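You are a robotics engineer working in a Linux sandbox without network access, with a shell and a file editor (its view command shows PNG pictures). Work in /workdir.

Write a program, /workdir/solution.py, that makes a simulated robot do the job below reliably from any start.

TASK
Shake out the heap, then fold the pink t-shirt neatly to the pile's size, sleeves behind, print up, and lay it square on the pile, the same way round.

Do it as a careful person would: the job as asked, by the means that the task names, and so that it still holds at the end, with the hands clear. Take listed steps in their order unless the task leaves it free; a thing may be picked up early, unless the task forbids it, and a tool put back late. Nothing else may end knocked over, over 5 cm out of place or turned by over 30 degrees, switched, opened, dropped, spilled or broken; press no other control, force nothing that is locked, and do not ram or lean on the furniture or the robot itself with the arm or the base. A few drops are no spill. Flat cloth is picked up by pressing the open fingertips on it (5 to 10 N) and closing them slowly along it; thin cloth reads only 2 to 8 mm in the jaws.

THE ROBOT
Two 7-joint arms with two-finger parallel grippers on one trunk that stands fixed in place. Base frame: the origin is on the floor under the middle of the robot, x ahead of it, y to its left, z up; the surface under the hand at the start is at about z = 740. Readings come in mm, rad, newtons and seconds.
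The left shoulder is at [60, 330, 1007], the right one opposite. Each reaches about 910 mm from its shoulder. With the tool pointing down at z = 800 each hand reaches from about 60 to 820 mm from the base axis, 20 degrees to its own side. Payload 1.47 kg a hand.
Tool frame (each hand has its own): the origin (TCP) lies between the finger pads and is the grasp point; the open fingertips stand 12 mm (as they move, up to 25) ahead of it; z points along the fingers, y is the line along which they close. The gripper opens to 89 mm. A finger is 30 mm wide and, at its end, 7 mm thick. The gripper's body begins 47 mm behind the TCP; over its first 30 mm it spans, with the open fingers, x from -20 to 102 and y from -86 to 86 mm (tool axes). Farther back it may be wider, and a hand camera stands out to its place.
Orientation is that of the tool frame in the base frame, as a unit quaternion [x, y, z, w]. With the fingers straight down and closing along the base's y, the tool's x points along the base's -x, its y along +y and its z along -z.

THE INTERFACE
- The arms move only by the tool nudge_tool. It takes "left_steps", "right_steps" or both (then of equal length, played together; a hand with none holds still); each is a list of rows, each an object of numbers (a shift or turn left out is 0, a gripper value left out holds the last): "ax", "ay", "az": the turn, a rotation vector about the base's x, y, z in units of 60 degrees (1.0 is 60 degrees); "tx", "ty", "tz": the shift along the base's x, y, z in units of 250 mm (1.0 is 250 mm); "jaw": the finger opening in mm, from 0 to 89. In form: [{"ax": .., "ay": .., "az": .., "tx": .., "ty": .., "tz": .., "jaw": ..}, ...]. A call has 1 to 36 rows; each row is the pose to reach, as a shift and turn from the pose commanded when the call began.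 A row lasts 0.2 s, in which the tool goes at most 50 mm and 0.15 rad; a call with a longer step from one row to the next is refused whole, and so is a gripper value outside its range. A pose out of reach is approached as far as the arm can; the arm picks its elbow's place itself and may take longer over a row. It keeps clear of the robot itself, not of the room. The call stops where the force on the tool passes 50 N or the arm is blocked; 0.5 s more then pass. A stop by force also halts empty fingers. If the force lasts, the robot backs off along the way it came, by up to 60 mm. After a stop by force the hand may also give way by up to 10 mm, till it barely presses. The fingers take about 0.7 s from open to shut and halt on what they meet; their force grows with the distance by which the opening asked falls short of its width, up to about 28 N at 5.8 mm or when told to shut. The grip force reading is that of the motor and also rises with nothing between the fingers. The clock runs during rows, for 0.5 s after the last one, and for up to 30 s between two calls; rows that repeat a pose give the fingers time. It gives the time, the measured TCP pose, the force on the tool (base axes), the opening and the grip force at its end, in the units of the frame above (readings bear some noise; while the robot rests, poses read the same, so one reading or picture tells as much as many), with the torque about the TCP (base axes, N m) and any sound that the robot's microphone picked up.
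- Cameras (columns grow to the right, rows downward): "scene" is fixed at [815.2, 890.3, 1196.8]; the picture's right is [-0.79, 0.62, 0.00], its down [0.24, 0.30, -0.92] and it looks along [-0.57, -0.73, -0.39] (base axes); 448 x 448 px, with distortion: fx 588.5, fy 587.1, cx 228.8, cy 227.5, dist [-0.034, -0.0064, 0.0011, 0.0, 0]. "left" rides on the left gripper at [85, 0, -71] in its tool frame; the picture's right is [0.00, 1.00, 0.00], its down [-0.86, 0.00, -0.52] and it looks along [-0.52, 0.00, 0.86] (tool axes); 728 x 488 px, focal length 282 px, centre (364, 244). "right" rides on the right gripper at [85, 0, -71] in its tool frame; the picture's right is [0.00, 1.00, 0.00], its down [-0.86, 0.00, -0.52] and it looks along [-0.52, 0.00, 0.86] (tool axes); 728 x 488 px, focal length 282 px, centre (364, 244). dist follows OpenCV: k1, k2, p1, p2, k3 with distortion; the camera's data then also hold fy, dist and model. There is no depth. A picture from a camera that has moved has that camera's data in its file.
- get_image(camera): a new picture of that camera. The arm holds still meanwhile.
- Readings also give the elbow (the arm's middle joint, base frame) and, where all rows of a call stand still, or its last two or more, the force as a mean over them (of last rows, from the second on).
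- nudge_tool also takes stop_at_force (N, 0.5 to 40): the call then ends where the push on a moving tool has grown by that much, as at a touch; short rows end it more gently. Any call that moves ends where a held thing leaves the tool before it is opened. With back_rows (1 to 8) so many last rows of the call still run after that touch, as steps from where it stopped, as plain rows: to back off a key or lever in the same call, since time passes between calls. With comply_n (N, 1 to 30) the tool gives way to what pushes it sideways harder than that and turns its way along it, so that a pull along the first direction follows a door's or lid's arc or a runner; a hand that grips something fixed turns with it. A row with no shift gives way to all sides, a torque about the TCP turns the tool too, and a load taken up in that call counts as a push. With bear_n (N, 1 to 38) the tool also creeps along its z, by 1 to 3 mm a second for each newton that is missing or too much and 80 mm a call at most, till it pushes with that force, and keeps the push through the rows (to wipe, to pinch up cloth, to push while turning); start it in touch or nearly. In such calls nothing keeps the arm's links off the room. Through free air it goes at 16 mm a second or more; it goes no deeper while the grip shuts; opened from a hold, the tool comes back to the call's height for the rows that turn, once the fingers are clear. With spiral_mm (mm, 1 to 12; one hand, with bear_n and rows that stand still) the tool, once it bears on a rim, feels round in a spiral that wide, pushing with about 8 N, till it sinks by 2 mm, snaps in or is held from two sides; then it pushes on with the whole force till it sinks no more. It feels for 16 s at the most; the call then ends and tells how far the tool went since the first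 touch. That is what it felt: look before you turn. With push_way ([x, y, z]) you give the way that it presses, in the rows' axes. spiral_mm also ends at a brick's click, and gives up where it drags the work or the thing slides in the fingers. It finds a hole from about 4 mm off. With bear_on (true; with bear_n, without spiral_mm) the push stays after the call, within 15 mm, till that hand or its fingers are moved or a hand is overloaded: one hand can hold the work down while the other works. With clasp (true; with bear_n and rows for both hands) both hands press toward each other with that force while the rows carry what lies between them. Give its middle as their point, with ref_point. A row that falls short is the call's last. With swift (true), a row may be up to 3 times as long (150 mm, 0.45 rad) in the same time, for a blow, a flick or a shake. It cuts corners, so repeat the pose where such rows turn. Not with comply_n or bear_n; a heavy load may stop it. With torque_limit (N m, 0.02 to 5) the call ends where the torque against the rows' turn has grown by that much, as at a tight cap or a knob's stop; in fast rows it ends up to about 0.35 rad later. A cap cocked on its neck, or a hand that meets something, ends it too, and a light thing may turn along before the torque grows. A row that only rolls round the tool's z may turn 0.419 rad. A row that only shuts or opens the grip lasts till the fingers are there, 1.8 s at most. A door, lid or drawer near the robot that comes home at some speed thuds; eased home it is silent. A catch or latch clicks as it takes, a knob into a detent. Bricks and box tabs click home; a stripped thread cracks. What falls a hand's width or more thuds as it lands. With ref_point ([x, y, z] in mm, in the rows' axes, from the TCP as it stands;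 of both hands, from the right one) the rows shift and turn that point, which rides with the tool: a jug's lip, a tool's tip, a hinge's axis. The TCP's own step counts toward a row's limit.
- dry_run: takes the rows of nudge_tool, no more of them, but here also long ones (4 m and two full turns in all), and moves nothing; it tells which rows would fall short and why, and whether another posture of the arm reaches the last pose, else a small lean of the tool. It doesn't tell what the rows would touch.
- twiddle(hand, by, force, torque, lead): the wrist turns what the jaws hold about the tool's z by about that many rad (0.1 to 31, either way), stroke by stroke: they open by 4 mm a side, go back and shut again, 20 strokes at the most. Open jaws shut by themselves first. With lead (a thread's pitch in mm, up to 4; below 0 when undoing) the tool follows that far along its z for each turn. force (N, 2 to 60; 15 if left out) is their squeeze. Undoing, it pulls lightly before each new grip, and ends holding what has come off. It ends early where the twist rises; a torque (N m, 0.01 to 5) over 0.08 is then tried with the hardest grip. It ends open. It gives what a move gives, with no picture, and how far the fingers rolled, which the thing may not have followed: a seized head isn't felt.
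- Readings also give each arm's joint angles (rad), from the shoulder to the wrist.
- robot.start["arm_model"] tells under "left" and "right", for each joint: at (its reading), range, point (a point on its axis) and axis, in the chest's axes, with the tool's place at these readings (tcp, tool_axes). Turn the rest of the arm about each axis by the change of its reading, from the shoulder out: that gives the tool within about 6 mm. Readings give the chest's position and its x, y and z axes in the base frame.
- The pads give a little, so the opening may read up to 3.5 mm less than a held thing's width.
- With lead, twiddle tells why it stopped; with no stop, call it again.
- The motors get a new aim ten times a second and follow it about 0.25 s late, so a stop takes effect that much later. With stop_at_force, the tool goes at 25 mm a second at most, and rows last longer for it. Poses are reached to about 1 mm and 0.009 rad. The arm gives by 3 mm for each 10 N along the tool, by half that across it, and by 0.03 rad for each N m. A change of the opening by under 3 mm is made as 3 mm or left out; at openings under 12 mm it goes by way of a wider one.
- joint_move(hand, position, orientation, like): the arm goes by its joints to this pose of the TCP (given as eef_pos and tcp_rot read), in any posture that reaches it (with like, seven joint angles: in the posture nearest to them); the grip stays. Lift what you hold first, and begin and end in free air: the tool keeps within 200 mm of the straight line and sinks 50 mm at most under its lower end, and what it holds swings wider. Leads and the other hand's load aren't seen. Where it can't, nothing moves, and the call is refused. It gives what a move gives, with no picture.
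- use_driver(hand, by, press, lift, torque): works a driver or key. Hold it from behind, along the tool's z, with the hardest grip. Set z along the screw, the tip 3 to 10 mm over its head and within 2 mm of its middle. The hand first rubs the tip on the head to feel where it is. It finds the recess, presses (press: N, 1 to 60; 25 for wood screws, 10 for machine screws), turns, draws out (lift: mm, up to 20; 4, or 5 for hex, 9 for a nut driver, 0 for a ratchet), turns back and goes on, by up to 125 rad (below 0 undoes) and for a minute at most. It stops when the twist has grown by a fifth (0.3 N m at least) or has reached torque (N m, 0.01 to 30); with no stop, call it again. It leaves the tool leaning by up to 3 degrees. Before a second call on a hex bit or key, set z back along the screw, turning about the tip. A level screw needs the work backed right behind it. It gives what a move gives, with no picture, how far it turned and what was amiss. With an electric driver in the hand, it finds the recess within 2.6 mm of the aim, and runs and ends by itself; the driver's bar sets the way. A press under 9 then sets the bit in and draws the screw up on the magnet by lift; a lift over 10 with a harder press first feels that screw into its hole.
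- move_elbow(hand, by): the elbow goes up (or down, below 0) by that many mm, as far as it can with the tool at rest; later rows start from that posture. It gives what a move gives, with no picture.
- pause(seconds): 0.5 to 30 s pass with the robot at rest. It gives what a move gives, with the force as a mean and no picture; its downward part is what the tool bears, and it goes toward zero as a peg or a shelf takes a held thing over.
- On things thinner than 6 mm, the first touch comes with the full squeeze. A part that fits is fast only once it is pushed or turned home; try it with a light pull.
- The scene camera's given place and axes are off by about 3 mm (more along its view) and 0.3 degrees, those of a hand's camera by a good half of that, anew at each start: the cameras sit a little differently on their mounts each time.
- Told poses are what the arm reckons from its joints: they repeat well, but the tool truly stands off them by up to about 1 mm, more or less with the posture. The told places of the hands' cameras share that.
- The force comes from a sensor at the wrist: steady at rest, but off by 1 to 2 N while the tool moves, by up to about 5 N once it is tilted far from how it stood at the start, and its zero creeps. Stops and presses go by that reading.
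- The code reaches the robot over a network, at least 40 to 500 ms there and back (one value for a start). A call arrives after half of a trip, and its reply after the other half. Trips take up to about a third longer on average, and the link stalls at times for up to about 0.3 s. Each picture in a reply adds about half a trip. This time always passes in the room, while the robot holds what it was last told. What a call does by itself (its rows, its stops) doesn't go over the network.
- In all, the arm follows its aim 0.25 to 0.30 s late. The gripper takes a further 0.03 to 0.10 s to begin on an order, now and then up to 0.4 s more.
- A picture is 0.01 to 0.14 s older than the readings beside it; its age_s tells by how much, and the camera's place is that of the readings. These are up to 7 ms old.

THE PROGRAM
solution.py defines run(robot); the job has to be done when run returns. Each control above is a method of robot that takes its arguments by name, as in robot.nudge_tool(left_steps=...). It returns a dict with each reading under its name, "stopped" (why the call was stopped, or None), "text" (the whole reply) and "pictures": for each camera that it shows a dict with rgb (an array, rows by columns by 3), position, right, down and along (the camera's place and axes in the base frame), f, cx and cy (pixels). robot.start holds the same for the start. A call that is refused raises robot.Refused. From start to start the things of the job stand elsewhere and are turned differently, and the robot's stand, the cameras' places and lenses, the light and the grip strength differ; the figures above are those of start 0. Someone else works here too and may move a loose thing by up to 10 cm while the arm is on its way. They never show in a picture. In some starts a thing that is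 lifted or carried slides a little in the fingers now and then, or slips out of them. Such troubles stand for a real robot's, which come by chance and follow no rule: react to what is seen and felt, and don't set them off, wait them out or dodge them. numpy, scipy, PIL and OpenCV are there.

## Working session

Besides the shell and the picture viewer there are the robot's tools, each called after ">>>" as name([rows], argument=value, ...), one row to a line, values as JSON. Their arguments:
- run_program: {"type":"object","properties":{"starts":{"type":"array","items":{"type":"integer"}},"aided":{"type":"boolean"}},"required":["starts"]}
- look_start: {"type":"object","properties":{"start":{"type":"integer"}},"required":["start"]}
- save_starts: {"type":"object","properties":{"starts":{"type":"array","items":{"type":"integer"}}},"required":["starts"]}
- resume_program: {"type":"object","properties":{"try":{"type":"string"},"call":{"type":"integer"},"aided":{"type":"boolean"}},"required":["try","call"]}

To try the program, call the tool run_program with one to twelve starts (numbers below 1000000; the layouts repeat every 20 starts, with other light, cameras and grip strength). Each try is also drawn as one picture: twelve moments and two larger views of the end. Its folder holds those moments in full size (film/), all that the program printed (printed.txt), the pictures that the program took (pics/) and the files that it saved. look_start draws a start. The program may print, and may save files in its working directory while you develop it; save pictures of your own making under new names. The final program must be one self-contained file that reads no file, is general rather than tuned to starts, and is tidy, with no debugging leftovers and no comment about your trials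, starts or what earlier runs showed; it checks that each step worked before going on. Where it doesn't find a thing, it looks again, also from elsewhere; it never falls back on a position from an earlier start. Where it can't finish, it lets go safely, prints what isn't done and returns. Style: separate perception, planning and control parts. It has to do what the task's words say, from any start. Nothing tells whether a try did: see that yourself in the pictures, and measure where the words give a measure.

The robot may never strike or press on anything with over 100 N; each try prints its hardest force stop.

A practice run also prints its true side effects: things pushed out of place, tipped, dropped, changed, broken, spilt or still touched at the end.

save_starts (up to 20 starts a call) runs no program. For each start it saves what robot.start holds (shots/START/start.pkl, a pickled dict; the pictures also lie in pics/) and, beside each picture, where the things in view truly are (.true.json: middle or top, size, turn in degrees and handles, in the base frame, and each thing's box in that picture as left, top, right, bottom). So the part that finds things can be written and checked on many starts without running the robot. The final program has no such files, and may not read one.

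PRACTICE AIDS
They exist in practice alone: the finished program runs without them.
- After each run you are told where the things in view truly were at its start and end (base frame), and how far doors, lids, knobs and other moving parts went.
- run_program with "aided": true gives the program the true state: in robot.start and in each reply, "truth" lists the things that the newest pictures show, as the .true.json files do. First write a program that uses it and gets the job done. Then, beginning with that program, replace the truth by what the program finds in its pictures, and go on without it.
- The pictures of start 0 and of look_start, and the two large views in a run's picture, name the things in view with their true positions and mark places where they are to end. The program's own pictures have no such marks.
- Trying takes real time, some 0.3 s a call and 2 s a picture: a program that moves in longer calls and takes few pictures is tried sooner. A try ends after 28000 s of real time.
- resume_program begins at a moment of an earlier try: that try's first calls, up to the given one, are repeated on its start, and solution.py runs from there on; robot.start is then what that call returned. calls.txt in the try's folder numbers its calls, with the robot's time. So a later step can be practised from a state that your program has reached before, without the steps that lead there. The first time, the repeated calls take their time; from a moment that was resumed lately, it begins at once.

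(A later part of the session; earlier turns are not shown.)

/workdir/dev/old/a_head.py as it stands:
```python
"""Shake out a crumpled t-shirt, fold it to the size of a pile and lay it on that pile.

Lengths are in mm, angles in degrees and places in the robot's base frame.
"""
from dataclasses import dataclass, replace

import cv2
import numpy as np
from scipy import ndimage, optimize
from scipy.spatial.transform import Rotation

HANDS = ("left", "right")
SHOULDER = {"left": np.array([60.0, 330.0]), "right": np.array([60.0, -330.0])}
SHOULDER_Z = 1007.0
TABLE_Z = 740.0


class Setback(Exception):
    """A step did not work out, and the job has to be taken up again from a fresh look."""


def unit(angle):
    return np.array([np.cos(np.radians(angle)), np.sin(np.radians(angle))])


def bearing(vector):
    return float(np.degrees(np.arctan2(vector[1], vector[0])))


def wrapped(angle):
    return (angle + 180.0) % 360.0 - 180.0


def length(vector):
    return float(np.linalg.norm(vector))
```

View /workdir/view/m.png

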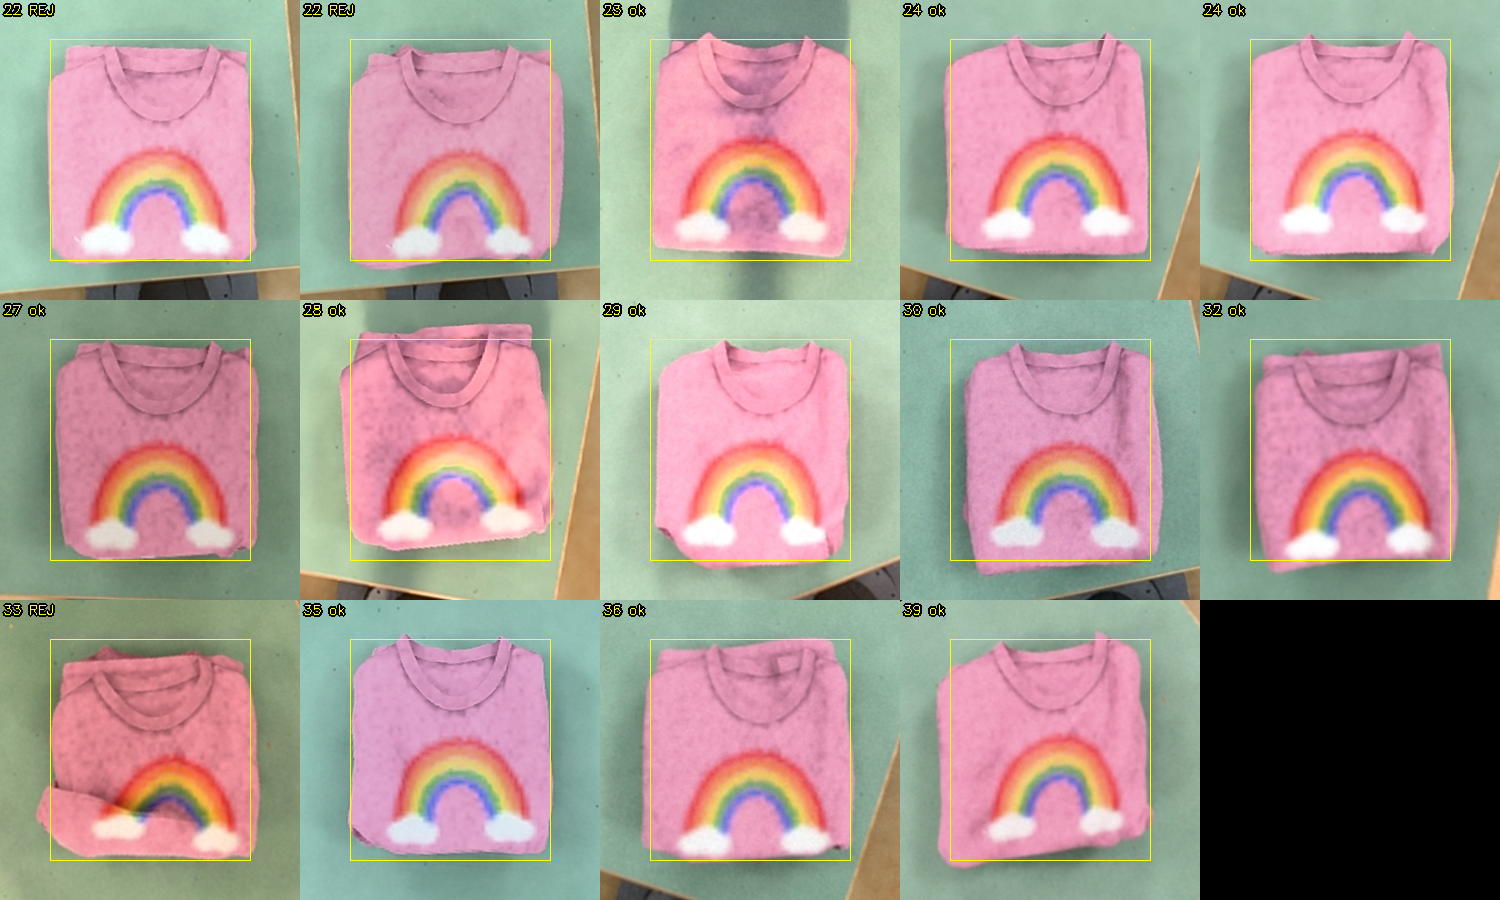

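```bash
cd /workdir && wc -l dev/src/*.py && cat dev/build.sh && cat dev/src/a_head.py dev/src/b_perception.py
```

```text
   69 dev/src/a_head.py
  358 dev/src/b_perception.py
  327 dev/src/c_planning.py
  161 dev/src/d_control.py
  205 dev/src/e_job.py
   37 dev/src/x0.py
    7 dev/src/x1.py
   19 dev/src/x2.py
   21 dev/src/x3.py
    1 dev/src/x4.py
   63 dev/src/xx.py
   66 dev/src/z_debug.py
 1334 total
#!/bin/bash
cd /workdir/dev/src
if [ "$1" = final ]; then cat a_*.py b_*.py c_*.py d_*.py e_*.py > ../../solution.py
else cat a_*.py b_*.py c_*.py d_*.py e_*.py $1 z_debug.py > ../../solution.py; fi
"""Shake out a crumpled t-shirt, fold it to the size of a pile and lay it on that pile.

The robot looks before every step and picks the step from what it sees:
draw the heap out, shake it by two tips, by the cuffs and by the hem till it lies flat with the
print up, fold the hem half behind, and fold both sides behind while laying it on the pile.

Lengths are in mm, angles in degrees and places in the robot's base frame.
"""
from contextlib import suppress
from dataclasses import dataclass, replace

import cv2
import numpy as np
from scipy import ndimage
from scipy.spatial.transform import Rotation

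HANDS = ("left", "right")
SHOULDER = {"left": np.array([60.0, 330.0]), "right": np.array([60.0, -330.0])}
SHOULDER_Z = 1007.0
TABLE_Z = 740.0


class Setback(Exception):
    """A step did not work out, and the job has to be taken up again from a fresh look."""


class Missed(Setback):
    """The fingers shut on nothing, and the shirt lies as it did."""


class NotFound(Exception):
    """Something that the job needs is not to be seen."""


def unit(angle):
    return np.array([np.cos(np.radians(angle)), np.sin(np.radians(angle))])


def bearing(vector):
    return float(np.degrees(np.arctan2(vector[1], vector[0])))


def wrapped(angle):
    return (angle + 180.0) % 360.0 - 180.0


def length(vector):
    return float(np.linalg.norm(vector))


@dataclass
class Frame:
    """Axes on the table: "along" runs on a bearing, "across" to the left of it."""
    origin: np.ndarray
    way: float

    def to_table(self, points):
        return self.origin + np.asarray(points, float) @ np.array([unit(self.way), unit(self.way + 90)])

    def from_table(self, points):
        return (np.asarray(points, float) - self.origin) @ np.array([unit(self.way), unit(self.way + 90)]).T

    def shifted(self, along, across=0.0):
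        return Frame(self.to_table([along, across]), self.way)

    def halfway_to(self, other):
        return Frame((self.origin + other.origin) / 2, (self.way + other.way) / 2)


# ======================================================================================
# Perception
# ======================================================================================

CELL = 2.0                                   # side of a cell of the table map
MAP_X = np.arange(200.0, 950.0, CELL)        # rows of the map
MAP_Y = np.arange(-220.0, 1080.0, CELL)      # columns of the map
MAP_XY = np.stack(np.meshgrid(MAP_X, MAP_Y, indexing="ij"), axis=-1)


def to_cells(points):
    """Table points as OpenCV (column, row) coordinates of the map."""
    return ((np.asarray(points) - MAP_XY[0, 0]) / CELL)[..., ::-1]


def from_cells(cells):
    return np.asarray(cells, float)[..., ::-1] * CELL + MAP_XY[0, 0]


def grown(mask, by):
    """The mask grown by so many mm, or shrunk if that is negative."""
    size = 2 * int(round(abs(by) / CELL)) + 1
    change = cv2.dilate if by > 0 else cv2.erode
    return change(mask.astype(np.uint8), cv2.getStructuringElement(cv2.MORPH_ELLIPSE, (size, size))) > 0


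def hull_of(points):
    """The mask of the convex hull of table points."""
    hull = cv2.convexHull(np.round(to_cells(points) * 8).astype(np.int32))
    return cv2.fillPoly(np.zeros(MAP_XY.shape[:2], np.uint8), [hull], 1, shift=3) > 0


def within(radius, point):
    return np.linalg.norm(MAP_XY - point, axis=-1) < radius


def area_of(mask):
    return float(mask.sum()) * CELL**2


def outline_of(mask):
    contours, _ = cv2.findContours(mask.astype(np.uint8), cv2.RETR_EXTERNAL, cv2.CHAIN_APPROX_NONE)
    return from_cells(max(contours, key=cv2.contourArea)[:, 0])


def pieces_of(mask, least_area):
    """The connected parts of a mask, the largest first."""
    labels, _ = ndimage.label(mask)
    pieces = [labels == k for k in 1 + np.flatnonzero(np.bincount(labels.ravel())[1:] * CELL**2 >= least_area)]
    return sorted(pieces, key=area_of, reverse=True)


class TableView:
    """A hand camera's picture, mapped onto a level plane and sorted by colour."""

    def __init__(self, picture, height=5.0):
        self.picture, self.height = picture, height
        self.camera = np.asarray(picture["position"], float) - [0.0, 0.0, TABLE_Z]
        rgb, self.seen = self._mapped()
        logs = np.log(cv2.GaussianBlur(rgb, (0, 0), 0.6) + 4.0)
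        red, blue = logs[..., 0] - logs[..., 1], logs[..., 2] - logs[..., 1]
        greenish = self.seen & (red < -0.03) & (rgb[..., 1] > 35)
        if not greenish.any():
            raise NotFound("the table")
        # Measured against the table's own colour, hues do not depend on light or camera.
        red, blue = red - np.median(red[greenish]), blue - np.median(blue[greenish])
        light = logs[..., 1] - np.median(logs[..., 1][greenish])
        bare = self.seen & (np.hypot(red, blue) < 0.2) & (light > -1.2)
        self.table = self._table_top(bare)
        pink = self.seen & (red > 0.32) & (blue > 0.08) & (light > -1.6)
        self.cloth = self._cloth(pink, self.table & self.seen & ~bare & (light > -0.9) & ~pink, bare)
        yellowish = blue < (np.median(blue[pink]) if pink.any() else 0.0) - 0.38
        self.warm_print = self.cloth & self.table & (red > 0.15) & yellowish

    def _mapped(self):
        picture = self.picture
        rays = np.dstack([MAP_XY, np.full(MAP_XY.shape[:2], self.height)]) - self.camera
        depth = np.maximum(rays @ picture["along"], 1e-3)
        across, down = rays @ picture["right"] / depth, rays @ picture["down"] / depth
        col, row = picture["cx"] + picture["f"] * across, picture["cy"] + picture["f"] * down
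        rows, cols = picture["rgb"].shape[:2]
        inside = (col > 1) & (col < cols - 2) & (row > 1) & (row < rows - 2)
        clear_of_open_fingers = (down < 0.155) | ((np.abs(across) < 0.34) & (down < 0.6))
        rgb = cv2.remap(picture["rgb"].astype(np.float32), col.astype(np.float32), row.astype(np.float32),
                        cv2.INTER_LINEAR)
        return rgb, inside & clear_of_open_fingers

    @staticmethod
    def _table_top(bare):
        pieces = pieces_of(grown(bare, -4), 5000)
        if not pieces:
            raise NotFound("the table")
        return hull_of(np.vstack([outline_of(piece) for piece in pieces]))

    @staticmethod
    def _cloth(pink, other_colours, bare):
        """Pink, with the colours of the print in it or at its edge."""
        pink = grown(grown(pink, -2), 2)
        printed = grown(grown(other_colours, -4), 4) & grown(pink, 40)
        cloth = grown(grown(pink | printed, 3), -3)
        holes = ndimage.binary_fill_holes(cloth) & ~cloth
        return cloth | (holes & ~grown(grown(holes & bare, -8), 10))

    def near_edge(self):
        """The x of the table's edge on the robot's side."""
        return float(MAP_XY[self.table][:, 0].min()) - 4.0

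    def appears_at(self, points, height):
        """Where points of that height show in the map."""
        share = (self.camera[2] - self.height) / (self.camera[2] - height)
        return self.camera[:2] + (np.asarray(points) - self.camera[:2]) * share


def find_print(view, mask):
    """The print's arch, if all of it shows: a frame at its centre that points to the collar."""
    points = MAP_XY[grown(grown(view.warm_print & mask, 2), -2)]
    if len(points) * CELL**2 < 900.0:
        return None
    middle = points.mean(axis=0)
    offsets = points - middle
    terms = np.column_stack([2 * offsets, np.ones(len(points))])
    circle = np.linalg.lstsq(terms, (offsets**2).sum(axis=1), rcond=None)[0]
    centre, radius = middle + circle[:2], np.sqrt(circle[2] + circle[:2] @ circle[:2])
    spreads, axes = np.linalg.eigh(np.cov(offsets.T))
    is_half_ring = np.std(np.linalg.norm(points - centre, axis=1)) < 0.17 * radius
    if not (is_half_ring and 34.0 < radius < 56.0 and 0.68 < np.sqrt(spreads[1]) / radius < 0.82):
        return None
    return Frame(centre, bearing(axes[:, 0] * np.sign(axes[:, 0] @ (middle - centre))))


def height_of(point, view, other_point, other_view):
    """The height of a thing that shows at a point in one view and at another in a second view."""
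    def slope(point, view):
        return (point - view.camera[:2]) / (view.camera[2] - view.height)

    slopes = slope(point, view) - slope(other_point, other_view)
    gap = point + slope(point, view) * view.height - other_point - slope(other_point, other_view) * other_view.height
    return float(gap @ slopes / (slopes @ slopes))


@dataclass
class Pile:
    """Folded shirts, as seen from above."""
    frame: Frame            # at the middle, pointing to the collar
    size: np.ndarray        # along and across
    height: float
    print_frame: Frame
    outline: np.ndarray     # in its own frame

    def corners(self, margin=0.0):
        return self.frame.to_table((self.size / 2 + margin) * [[1, 1], [1, -1], [-1, -1], [-1, 1]])

    def distance_to(self, points):
        beyond = np.maximum(np.abs(self.frame.from_table(points)) - self.size / 2, 0.0)
        return np.linalg.norm(beyond, axis=-1)

    def silhouette(self, view):
        corners = self.corners(10.0)
        return hull_of(np.vstack([view.appears_at(corners, 0.0), view.appears_at(corners, self.height)]))

    def topped(self):
        """The room that it takes up with a badly folded shirt on it."""
        return replace(self, size=self.size + 40.0, height=self.height + 45.0)

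    def found_again(self, picture):
        """The pile where its print shows now, or as it was if the print is covered."""
        found = find_print(TableView(picture, self.height), within(170.0, self.print_frame.origin))
        if found is None:
            return self
        return replace(self, frame=found.shifted(*self.print_frame.from_table(self.frame.origin)), print_frame=found)


def printed_packets(view):
    """The pieces of cloth that are small and show the whole print, each with the print's frame."""
    pieces = [piece for piece in pieces_of(view.cloth, 18000) if area_of(piece) < 52000]
    prints = [find_print(view, piece) for piece in pieces]
    return [(piece, found) for piece, found in zip(pieces, prints) if found is not None]


def squareness(mask):
    return area_of(mask) / np.prod(cv2.minAreaRect(outline_of(mask).astype(np.float32))[1])


def find_pile(picture_from_above, view_from_aside):
    """The squarest packet that lies print up; the two pictures together give its height."""
    view = TableView(picture_from_above, 40.0)
    packets = printed_packets(view)
    if not packets:
        return None
    mask, print_frame = max(packets, key=lambda packet: squareness(packet[0]))
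    print_aside = find_print(view_from_aside, within(110.0, view_from_aside.appears_at(print_frame.origin, 40.0)))
    if print_aside is None:
        return None
    height = height_of(print_frame.to_table([30, 0]), view, print_aside.to_table([30, 0]), view_from_aside)
    view = TableView(picture_from_above, height)
    mask = max(pieces_of(view.cloth, 1000), key=lambda piece: area_of(piece & mask))
    print_frame = find_print(view, mask)
    if print_frame is None:
        return None
    local = print_frame.from_table(outline_of(mask))
    low, high = local.min(axis=0), local.max(axis=0)
    middle = (low + high) / 2
    return Pile(print_frame.shifted(*middle), high - low, height, print_frame, local - middle)


@dataclass
class Shirt:
    view: TableView
    mask: np.ndarray
    outline: np.ndarray

    @property
    def centre(self):
        return MAP_XY[self.mask].mean(axis=0)

    def farthest(self, way, among=None):
        """The point of the outline that lies farthest along a bearing."""
        points = self.outline if among is None else among
        reach = points @ unit(way)
        best = points[np.argmax(reach)]
        return points[(reach > reach.max() - 2.0) & (np.linalg.norm(points - best, axis=1) < 20.0)].mean(axis=0)

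    def tip_near(self, point, way, radius=50.0):
        """The same, on the stretch of the outline that is nearest to a point."""
        distances = np.linalg.norm(self.outline - point, axis=1)
        return self.farthest(way, self.outline[distances < distances.min() + radius])

    def inward(self, point, depth):
        """A point that lies so far inside the outline from a point on it."""
        way = MAP_XY[self.mask & within(30.0, point)].mean(axis=0) - point
        return point + way / max(length(way), 1e-6) * depth

    def sides(self, frame, start, end):
        """How far across a frame the right and the left edge lie, over a stretch along it."""
        local = frame.from_table(MAP_XY[self.mask])
        rows = [local[np.abs(local[:, 0] - along) < CELL, 1] for along in np.linspace(start, end, 7)]
        return np.median([(row.min(), row.max()) if len(row) else (0.0, 0.0) for row in rows], axis=0)

    def back_edge(self, frame, across):
        """How far along a frame the back edge lies, at a place across it."""
        return self.sides(Frame(frame.origin, frame.way - 90), -across - 15, -across + 15)[0]

    def collar_end(self, frame):
        """How far along a frame that points to the collar the collar reaches."""
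        local = frame.from_table(self.outline)
        return local[np.abs(local[:, 1]) < 70, 0].max(initial=0.0)


def find_shirt(view, pile):
    """The largest piece of cloth apart from the pile."""
    pieces = pieces_of(grown(grown(view.cloth & ~pile.silhouette(view), -3), 3), 6000)
    return Shirt(view, pieces[0], outline_of(pieces[0])) if pieces else None


# One half of a t-shirt as it lies flat: (along the body from the hem, across from its middle).
HEM, ARMPIT, CUFF_LOW, CUFF_TOP, SHOULDER_END, COLLAR_SIDE, COLLAR_BACK = np.array(
    [[0, 138], [225, 140], [228, 187], [288, 205], [325, 130], [378, 43], [371, 0]], float)
PATTERN_STEP = 6.0
PATTERN_AXIS = np.arange(-60, 61) * PATTERN_STEP
PATTERN_GRID = np.stack(np.meshgrid(PATTERN_AXIS, PATTERN_AXIS, indexing="ij"), axis=-1)


def pattern(origin, *half):
    """A symmetric shape drawn on the pattern grid, with its origin at that place."""
    shape = np.vstack([half, np.array(half)[::-1] * [1, -1]]) + origin
    cells = ((shape - PATTERN_AXIS[0]) / PATTERN_STEP)[:, ::-1]
    image = np.zeros(PATTERN_GRID.shape[:2], np.uint8)
    return cv2.fillPoly(image, [np.round(cells * 8).astype(np.int32)], 1, shift=3) > 0


def best_match(shirt, weights, margin, elsewhere):
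    """The frame in which the shirt's cells weigh the most, and that weight."""
    kernel = (weights - elsewhere).astype(np.float32)[margin:-margin, margin:-margin]
    mask, centre, best = shirt.mask.astype(np.float32), shirt.centre, (None, -np.inf)
    for way in range(-180, 180, 3):
        frame = Frame(centre, float(way))
        cells = to_cells(frame.to_table(PATTERN_GRID)).astype(np.float32)
        turned = cv2.remap(mask, cells[..., 0], cells[..., 1], cv2.INTER_LINEAR)
        scores = cv2.matchTemplate(turned, kernel, cv2.TM_CCORR) + elsewhere * turned.sum()
        place = np.unravel_index(np.argmax(scores), scores.shape)
        if scores[place] > best[1]:
            best = frame.shifted(*(np.array(place) - margin) * PATTERN_STEP), float(scores[place])
    return best


def match_flat_shape(shirt):
    """Where the flat shape fits best, as a frame in the middle of the hem, and how well (1 is perfect)."""
    origin = np.array([-190.0, 0.0])
    body = pattern(origin, HEM, ARMPIT, SHOULDER_END, COLLAR_SIDE, COLLAR_BACK)
    flat = pattern(origin, HEM, ARMPIT, CUFF_LOW, CUFF_TOP, SHOULDER_END, COLLAR_SIDE, COLLAR_BACK)
    near_sleeve = ndimage.binary_dilation(flat & ~body, iterations=5)
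    frame, score = best_match(shirt, np.where(flat, 1.0, np.where(near_sleeve, 0.0, -1.5)), 20, -1.5)
    return frame.shifted(*origin), score / flat.sum()


def match_hem(shirt):
    """The same for the square end of the body alone."""
    origin = np.array([-60.0, 0.0])
    end = pattern(origin, HEM, HEM + [110, 0])
    rim = end & ~pattern(origin, HEM + [36, -36], HEM + [110, -36])
    around = pattern(origin, HEM + [-36, 36], HEM + [110, 36]) & ~end
    frame, score = best_match(shirt, np.where(rim, 1.0, np.where(around, -1.0, 0.0)), 28, 0.0)
    return frame.shifted(*origin), score / rim.sum()


def flat_print_up(shirt, frame, fit):
    """A frame at the middle of the chest if the shirt lies open with its print up and undistorted."""
    print_frame = find_print(shirt.view, shirt.mask)
    if fit < 0.84 or print_frame is None:
        return None
    skew = wrapped(print_frame.way - frame.way)
    chest = Frame(print_frame.origin, frame.way + skew / 2)
    right, left = shirt.sides(chest, -110.0, -45.0)
    smooth = (abs(skew) < 10 and abs(left + right) < 30 and left - right > 2 * HEM[1] - 20
              and 132 < shirt.collar_end(chest) < 170)
    return chest if smooth else None


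@dataclass
class Half:
    """The shirt with its hem half folded behind."""
    frame: Frame            # on the fold below the middle of the print, pointing to the collar
    length: float
    left_reach: float       # how far the left sleeve sticks out from the middle


def find_half(shirt, pile):
    """The shirt as a Half, if it is folded squarely to the pile's length."""
    print_frame = find_print(shirt.view, shirt.mask)
    if print_frame is None:
        return None
    right, left = shirt.back_edge(print_frame, -90.0), shirt.back_edge(print_frame, 90.0)
    skew = bearing([180.0, right - left])
    frame = Frame(print_frame.to_table([(right + left) / 2, 0.0]), print_frame.way + skew / 2)
    outline = frame.from_table(shirt.outline)
    half = Half(frame, shirt.collar_end(frame), outline[:, 1].max())
    right, left = shirt.sides(frame, 10.0, 25.0)
    beside_collar = outline[np.abs(outline[:, 1]) < pile.size[1] / 2 + 20]
    square = (abs(skew) < 7 and min(left, -right) > HEM[1] - 22 and -12 < half.length - pile.size[0] < 23
              and beside_collar[:, 0].max() < half.length + 8)
    return half if square else None


def faults_of(stack, pile):
    """What is amiss with the shirt that tops a stack, against the pile as it was without it."""
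    if stack is None:
        return ["it does not lie square with its print up"]
    edges = pile.frame.from_table(stack.frame.to_table(stack.outline))
    print_offset = pile.print_frame.from_table(stack.print_frame.origin)
    checks = {"it is not on the pile": stack.height - pile.height > 6,
              "it is not flat": stack.height - pile.height < 45,
              "it is turned": abs(wrapped(stack.frame.way - pile.frame.way)) < 9,
              "it is off the middle": abs(print_offset[1]) < 17 and abs(print_offset[0]) < 24,
              "it is too large": (np.ptp(edges, axis=0) - pile.size).max() < 32,
              "it overhangs": (np.abs(edges) - pile.size / 2).max() < 21}
    return [fault for fault, fine in checks.items() if not fine]
```

```bash
cd /workdir && cat dev/src/c_planning.py
```

```text
# ======================================================================================
# Planning
# ======================================================================================

FINGERTIP = 24.0            # the fingertips' place ahead of the TCP when they are nearly shut
FINGER_WIDTH = 30.0
WRIST_TO_TIP = (271.0, 76.0)  # from the wrist's centre: along the tool and across it
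EASY_STRETCH = 620.0        # shoulder to wrist; the arm is straight at 649
LEANS = np.arange(0.0, 61.0, 1.0)
OPEN, PINCH_JAW = 89.0, 40.0


def stretches(hand, point, height, toward=None, tilt=(0.0, 0.0)):
    """How far the wrist is from the shoulder when the fingers lean by each of LEANS, on top of a tilt."""
    offset = np.append(np.asarray(point) - SHOULDER[hand], TABLE_Z + height - SHOULDER_Z)
    leans = np.radians(np.outer(LEANS, unit(bearing(offset) if toward is None else toward)) + tilt)
    angles = np.linalg.norm(leans, axis=1, keepdims=True)
    fingers = np.hstack([leans * np.sinc(angles / np.pi), -np.cos(angles)])
    along = fingers @ offset
    return np.hypot(along - WRIST_TO_TIP[0], np.sqrt(offset @ offset - along**2) - WRIST_TO_TIP[1])


def least_lean(hand, point, height, toward=None, tilt=(0.0, 0.0)):
    stretch = stretches(hand, point, height, toward, tilt)
    return float(LEANS[np.argmax(stretch <= max(EASY_STRETCH, stretch.min()))])


def outward(hand, point):
    return bearing(np.asarray(point) - SHOULDER[hand])


def right_reaches(point):
    return length(point - SHOULDER["right"]) < 855.0


@dataclass
class Pose:
    """Where a hand's fingertips are, and how the hand stands."""
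    point: np.ndarray
    height: float           # above the table
    heading: float          # bearing of the camera's side; the fingers close across it
    lean: np.ndarray        # the way the fingers lean, as long as their angle to the vertical
    jaw: float

    def rotation(self):
        lean = Rotation.from_rotvec([self.lean[1], -self.lean[0], 0.0], degrees=True)
        return lean * Rotation.from_euler("xz", [180.0, self.heading], degrees=True)

    def tcp(self):
        return np.append(self.point, TABLE_Z + self.height) - self.rotation().apply([0, 0, FINGERTIP])

    def toward(self, other, share):
        mine, others = vars(self), vars(other)
        return Pose(**{name: mine[name] + (others[name] - mine[name]) * share for name in mine})

    def raised(self, by):
        return replace(self, height=self.height + by)


def reaching(hand, point, height, heading=None, jaw=0.0, tilt=(0.0, 0.0)):
    """A pose that leans away from the shoulder no more than its reach calls for."""
    out = outward(hand, point)
    lean = unit(out) * least_lean(hand, point, height, tilt=tilt) + tilt
    return Pose(np.asarray(point, float), height, out if heading is None else heading, lean, jaw)


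def pinching(hand, point, heading, jaw):
    """A pose on the table with both fingertips level, heading as near as may be to the one asked."""
    out = outward(hand, point)
    turn = wrapped(heading - out)
    if least_lean(hand, point, 60.0) > 0 or abs(turn) > 140:
        turn = (turn + 90) % 180 - 90
    while abs(turn) > 1 and least_lean(hand, point, 60.0, out + turn) > least_lean(hand, point, 60.0) + 6:
        turn -= np.sign(turn)
    lean = least_lean(hand, point, 60.0, out + turn)
    to_lower_corner = FINGER_WIDTH / 2 * np.cos(np.radians(lean)) * min(lean / 35.0, 1.0)
    return Pose(point + unit(out + turn) * to_lower_corner, 0.0, out + turn, unit(out + turn) * lean, jaw)


ASIDE = {"left": reaching("left", [400.0, 650.0], 400.0, jaw=OPEN),
         "right": reaching("right", [360.0, -200.0], 330.0, jaw=OPEN)}


def line_way(right_point, left_point):
    """The bearing from the right hand to the left one, counted without a jump where the arms can go."""
    return 90.0 + wrapped(bearing(left_point - right_point) - 90.0)


def can_span(right_point, left_point):
    """Whether both hands get there without one arm having to pass over the other."""
    most_turn = 110.0 if length(left_point - right_point) < 330.0 else 78.0
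    return right_reaches(right_point) and abs(line_way(right_point, left_point) - 90.0) < most_turn


class Span:
    """Both hands at two points of the shirt, their fingers closing across the line between them.

    Its place is a frame with the right hand at the origin and the left one straight across.
    """

    def __init__(self, right_point, left_point, end_way):
        way = line_way(right_point, left_point)
        turn = end_way + 90.0 - way
        self.pinches = {}
        for hand, point, easy_heading in (("right", right_point, 55.0), ("left", left_point, 30.0)):
            self.pinches[hand] = min(
                (pinching(hand, point, heading, PINCH_JAW) for heading in (way, way + 180.0)),
                key=lambda pose: abs(pose.heading - outward(hand, point)) + abs(pose.heading + turn - easy_heading))
        right, left = self.pinches["right"].point, self.pinches["left"].point
        self.frame = Frame(right, line_way(right, left) - 90.0)
        self.width = length(left - right)

    def at(self, frame, height):
        turn = frame.way - self.frame.way
        return {hand: reaching(hand, frame.to_table([0.0, across]), height, self.pinches[hand].heading + turn)
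                for hand, across in (("right", 0.0), ("left", self.width))}

    def lift_to(self, frame, height):
        return [self.at(self.frame, 60.0), self.at(self.frame.halfway_to(frame), 30.0 + height / 2),
                self.at(frame, height)]


@dataclass
class Stroke:
    """A way of laying down what hangs from both hands: they sink while they come toward the robot."""
    length: float
    height: float
    end_height: float
    way: float              # the bearing that suits it best, from its end to its start
    rim: list               # corners of the cloth's side toward the pile, seen from the right hand's end

    def end(self, width, table_edge, pile):
        """The frame in which it ends within both arms' reach and clear of the pile."""
        rim = np.vstack([np.linspace(a, b, 8) for a, b in zip(self.rim, self.rim[1:])])

        def cost(frame):
            crowding = max(0.0, 35.0 - pile.distance_to(frame.to_table(rim)).min())
            stretch = max(stretches(hand, frame.to_table([along, across]), height).min()
                          for hand, across in (("right", 0.0), ("left", width))
                          for along, height in ((0.0, 0.0), (self.length, self.height)))
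            return (max(stretch, EASY_STRETCH) + 1.5 * crowding + 0.4 * abs(frame.way - self.way)
                    + 0.03 * abs(frame.origin[1] - 300.0))

        return min((Frame(np.array([table_edge + 35.0, y]), way)
                    for y in np.arange(260.0, 450.0, 10.0) for way in np.arange(-40.0, 1.0, 2.5)), key=cost)

    def stations(self, span, end):
        top = span.at(end.shifted(self.length), self.height)
        return [top, top, span.at(end, self.end_height)]


WIDE_STROKE = Stroke(380.0, 380.0, 22.0, -20.0, [[0, -20], [100, -20], [150, 50], [350, 50]])
LONG_STROKE = Stroke(430.0, 425.0, 20.0, -20.0, [[0, -15], [200, -15], [230, -80], [360, -80]])
HALVING_STROKE = Stroke(290.0, 235.0, 16.0, -2.5, [[0, -15], [40, -68], [190, -68]])
SHAKING_PLACE = Frame(np.array([400.0, 290.0]), -20.0)
SHAKING_HEIGHT = 490.0


def plan_turn(span, table_edge, pile):
    """Lays the hem along the reach of the right arm, so that the hands can change corners."""
    ends = [Frame(np.array([table_edge + 35.0, y]), -105.0) for y in np.arange(320.0, 400.0, 10.0)]
    hem = np.linspace([10.0, 0.0], [10.0, span.width + 10.0], 12)
    end = next((end for end in ends if pile.distance_to(end.to_table(hem)).min() > 45.0), ends[-1])
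    start = end.shifted(-120.0)
    return end, [span.at(SHAKING_PLACE.halfway_to(end), 430.0), span.at(start, 330.0), span.at(start, 130.0),
                 span.at(end, 20.0)]


class SideFolds:
    """Folds both sides of a Half behind it while laying it on the pile.

    The hands lift it by the line of its right fold. The hanging left side is laid face down on
    the pile, and the middle is drawn back over it, which sweeps the right side under as well.
    """
    TILT = 12.0             # the hands lean apart to make room for each other
    SIDE_TILTS = {"right": 35.0, "left": -25.0}  # and sideways, where the left arm passes over the right hand
    TWIST = 3.0             # the collar's end is drawn farther than the fold's; this evens it out
    JAW = 50.0

    def __init__(self, half, pile):
        self.pile = pile
        self.middle = half.frame.shifted(half.length / 2)
        self.edge = pile.size[1] / 2 + 5.0
        self.fold = -(self.edge - 8.0)
        both_halves_end = min(half.length - 38.0, COLLAR_BACK[0] - half.length - 17.0)
        self.alongs = {"right": 18.0 - half.length / 2, "left": both_halves_end - half.length / 2}
        # Without a sleeve to land first and hold it back, the side would come down too far out.
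        self.sleeve_lack = 0.7 * np.clip(CUFF_TOP[1] - 10.0 - half.left_reach, 0.0, 35.0)

    def _at(self, frame, across, height):
        points = {hand: frame.to_table([along, across]) for hand, along in self.alongs.items()}
        in_line = np.clip(1.2 - (frame.way - outward("left", points["right"])) / 50.0, 0.0, 1.0)
        aloft = np.clip((height - 50.0) / 130.0, 0.0, 1.0)
        axes = Frame(np.zeros(2), frame.way)
        return {hand: reaching(hand, points[hand], height, frame.way + turn,
                               tilt=axes.to_table([tilt, self.SIDE_TILTS[hand] * in_line * aloft]))
                for hand, turn, tilt in (("right", 180.0, self.TILT), ("left", 0.0, -self.TILT))}

    def pinches(self):
        """Both hands on the line of the fold, or None if the right one cannot get there."""
        poses = self._at(self.middle, self.fold, 0.0)
        point = poses["right"].point
        for way in self.middle.way + np.arange(0.0, 31.0, 3.0):
            lean = np.clip(least_lean("right", point, 60.0, way), self.TILT, 28.0)
            if np.interp(lean, LEANS, stretches("right", point, 20.0, way)) < EASY_STRETCH + 15.0:
                return {"right": Pose(point, 0.0, way + 180.0, unit(way) * lean, self.JAW),
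                        "left": replace(poses["left"], jaw=self.JAW)}
        return None

    def lift(self):
        return [self._at(self.middle, self.fold + across, height)
                for across, height in ((0.0, 50.0), (18.0, 180.0), (-15.0, self.pile.height + 320.0))]

    def _over_pile(self, *path):
        frame = Frame(self.pile.frame.origin, self.pile.frame.way + self.TWIST).shifted(2.0)
        return [self._at(frame, across, self.pile.height + height) for across, height in path]

    def carry(self):
        return self._over_pile((32.0 - self.edge - self.sleeve_lack, 315.0))

    def lay_left_side(self):
        turn = (self.edge + 62.0 - self.sleeve_lack, 120.0)
        return self._over_pile((17.0 - self.sleeve_lack, 250.0), turn, turn)

    def lay_middle(self):
        return self._over_pile((self.edge + 16.0, 125.0), (self.edge - 44.0, 120.0), (5.0, 100.0),
                               (42.0 - self.edge, 45.0), (22.0 - self.edge, 22.0))

    def release(self):
        """The fingers open to the right alone, so that they push no ridge into the top."""
        opened, = self._over_pile((12.0 - self.edge, 24.0))
        return {hand: replace(pose, jaw=30.0) for hand, pose in opened.items()}


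@dataclass
class Step:
    kind: str               # "draw", "stretch", "cuffs", "hem", "turn", "halve" or "place"
    tips: tuple = ()        # points of the outline to take it by: the right hand's and the left's, or the left's alone
    half: Half = None

    def points(self, shirt, misses):
        """Where to pinch: the more often the fingers have missed, the deeper inside the outline."""
        depth = 11.0 + 7.0 * misses
        if self.kind == "halve":
            right, left = self.tips
            inward = unit(bearing(left - right)) * depth
            return [right + inward, left - inward]
        return [shirt.inward(tip, depth) for tip in self.tips]


def longest_chord(shirt):
    outline = shirt.outline[::3]
    pairs = sorted(((a, outline[np.argmax(np.linalg.norm(outline - a, axis=1))]) for a in outline),
                   key=lambda pair: -length(pair[0] - pair[1]))
    pairs = [pair for pair in pairs[:len(pairs) // 4] if can_span(*pair)]
    return Step("stretch", pairs[0]) if pairs else None


def by_the_cuffs(shirt, frame):
    upper = shirt.outline[frame.from_table(shirt.outline)[:, 0] > ARMPIT[0] - 35.0]
    right, left = (shirt.farthest(frame.way + turn, upper) for turn in (-65.0, 65.0))
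    pairs = [pair for pair in ((right, left), (left, right)) if can_span(*pair)]
    return Step("cuffs", pairs[0]) if pairs and length(left - right) > 1.5 * CUFF_TOP[1] else None


def by_the_hem(shirt, hem, print_up):
    """The face that is up stays up if each hand takes the corner on its own side of the hem's frame."""
    right, left = (shirt.tip_near(hem.to_table(HEM * [1, side]), hem.way - 180.0 - 45.0 * side) for side in (-1, 1))
    if abs(length(left - right) - 2 * HEM[1]) > 45.0:
        return None
    good, bad = ((right, left), (left, right)) if print_up else ((left, right), (right, left))
    if can_span(*good):
        return Step("hem", good)
    return Step("turn", bad) if can_span(*bad) else None


def across_the_middle(shirt, chest, pile):
    """The fold goes as far below the print as on the pile's shirts, less what its bend adds."""
    fold = pile.print_frame.from_table(pile.frame.origin)[0] - pile.size[0] / 2 + 5.0
    right, left = shirt.sides(chest, fold - 40.0, fold)
    points = tuple(chest.to_table([[fold, right], [fold, left]]))
    return Step("halve", points) if abs(chest.way) < 50.0 and can_span(*points) else None


def by_a_tip(shirt, hung_way):
    """The tip that hung lowest, or else the one that sticks out most, is most likely a corner."""
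    if hung_way is None:
        tip = shirt.outline[np.argmax(np.linalg.norm(shirt.outline - shirt.centre, axis=1))]
    else:
        tip = shirt.farthest(hung_way)
    return Step("draw", (tip,))


def candidate_steps(shirt, pile, done, laid):
    """Steps for the shirt as it lies, the most advanced first; those that cannot be done are None.

    done lists the kinds of the steps so far; laid is the frame in which the last one ended.
    """
    last = done[-1] if done else None
    half = find_half(shirt, pile)
    if half is not None and abs(half.frame.way) < 35.0 and SideFolds(half, pile).pinches():
        yield Step("place", half=half)
    frame, fit = match_flat_shape(shirt)
    chest = flat_print_up(shirt, frame, fit)
    if chest is not None:
        yield across_the_middle(shirt, chest, pile)
    if last == "turn":
        yield by_the_hem(shirt, Frame(laid.to_table([0.0, HEM[1] - 8.0]), laid.way + 180.0), True)
    if "draw" in done[-8:-1] and last != "draw":
        hem, hem_fit = match_hem(shirt)
        if hem_fit > 0.85 and done[-2:] != ["hem", "hem"]:
            print_up = fit < 0.78 or area_of(shirt.view.warm_print & shirt.mask) > 500.0
            yield by_the_hem(shirt, hem, print_up)
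        if fit > 0.57 and done[-2:] != ["cuffs", "cuffs"]:
            yield by_the_cuffs(shirt, frame)
    if last in ("draw", "halve"):
        yield longest_chord(shirt)
    yield by_a_tip(shirt, None if laid is None else laid.way)


def choose_step(shirt, pile, done, laid, failed):
    """failed lists the kinds of the steps that were tried in vain on the shirt as it lies."""
    steps = (step for step in candidate_steps(shirt, pile, done, laid)
             if step is not None and failed.count(step.kind) < 2)
    return next(steps, None) or by_a_tip(shirt, 100.0 * len(failed))
```

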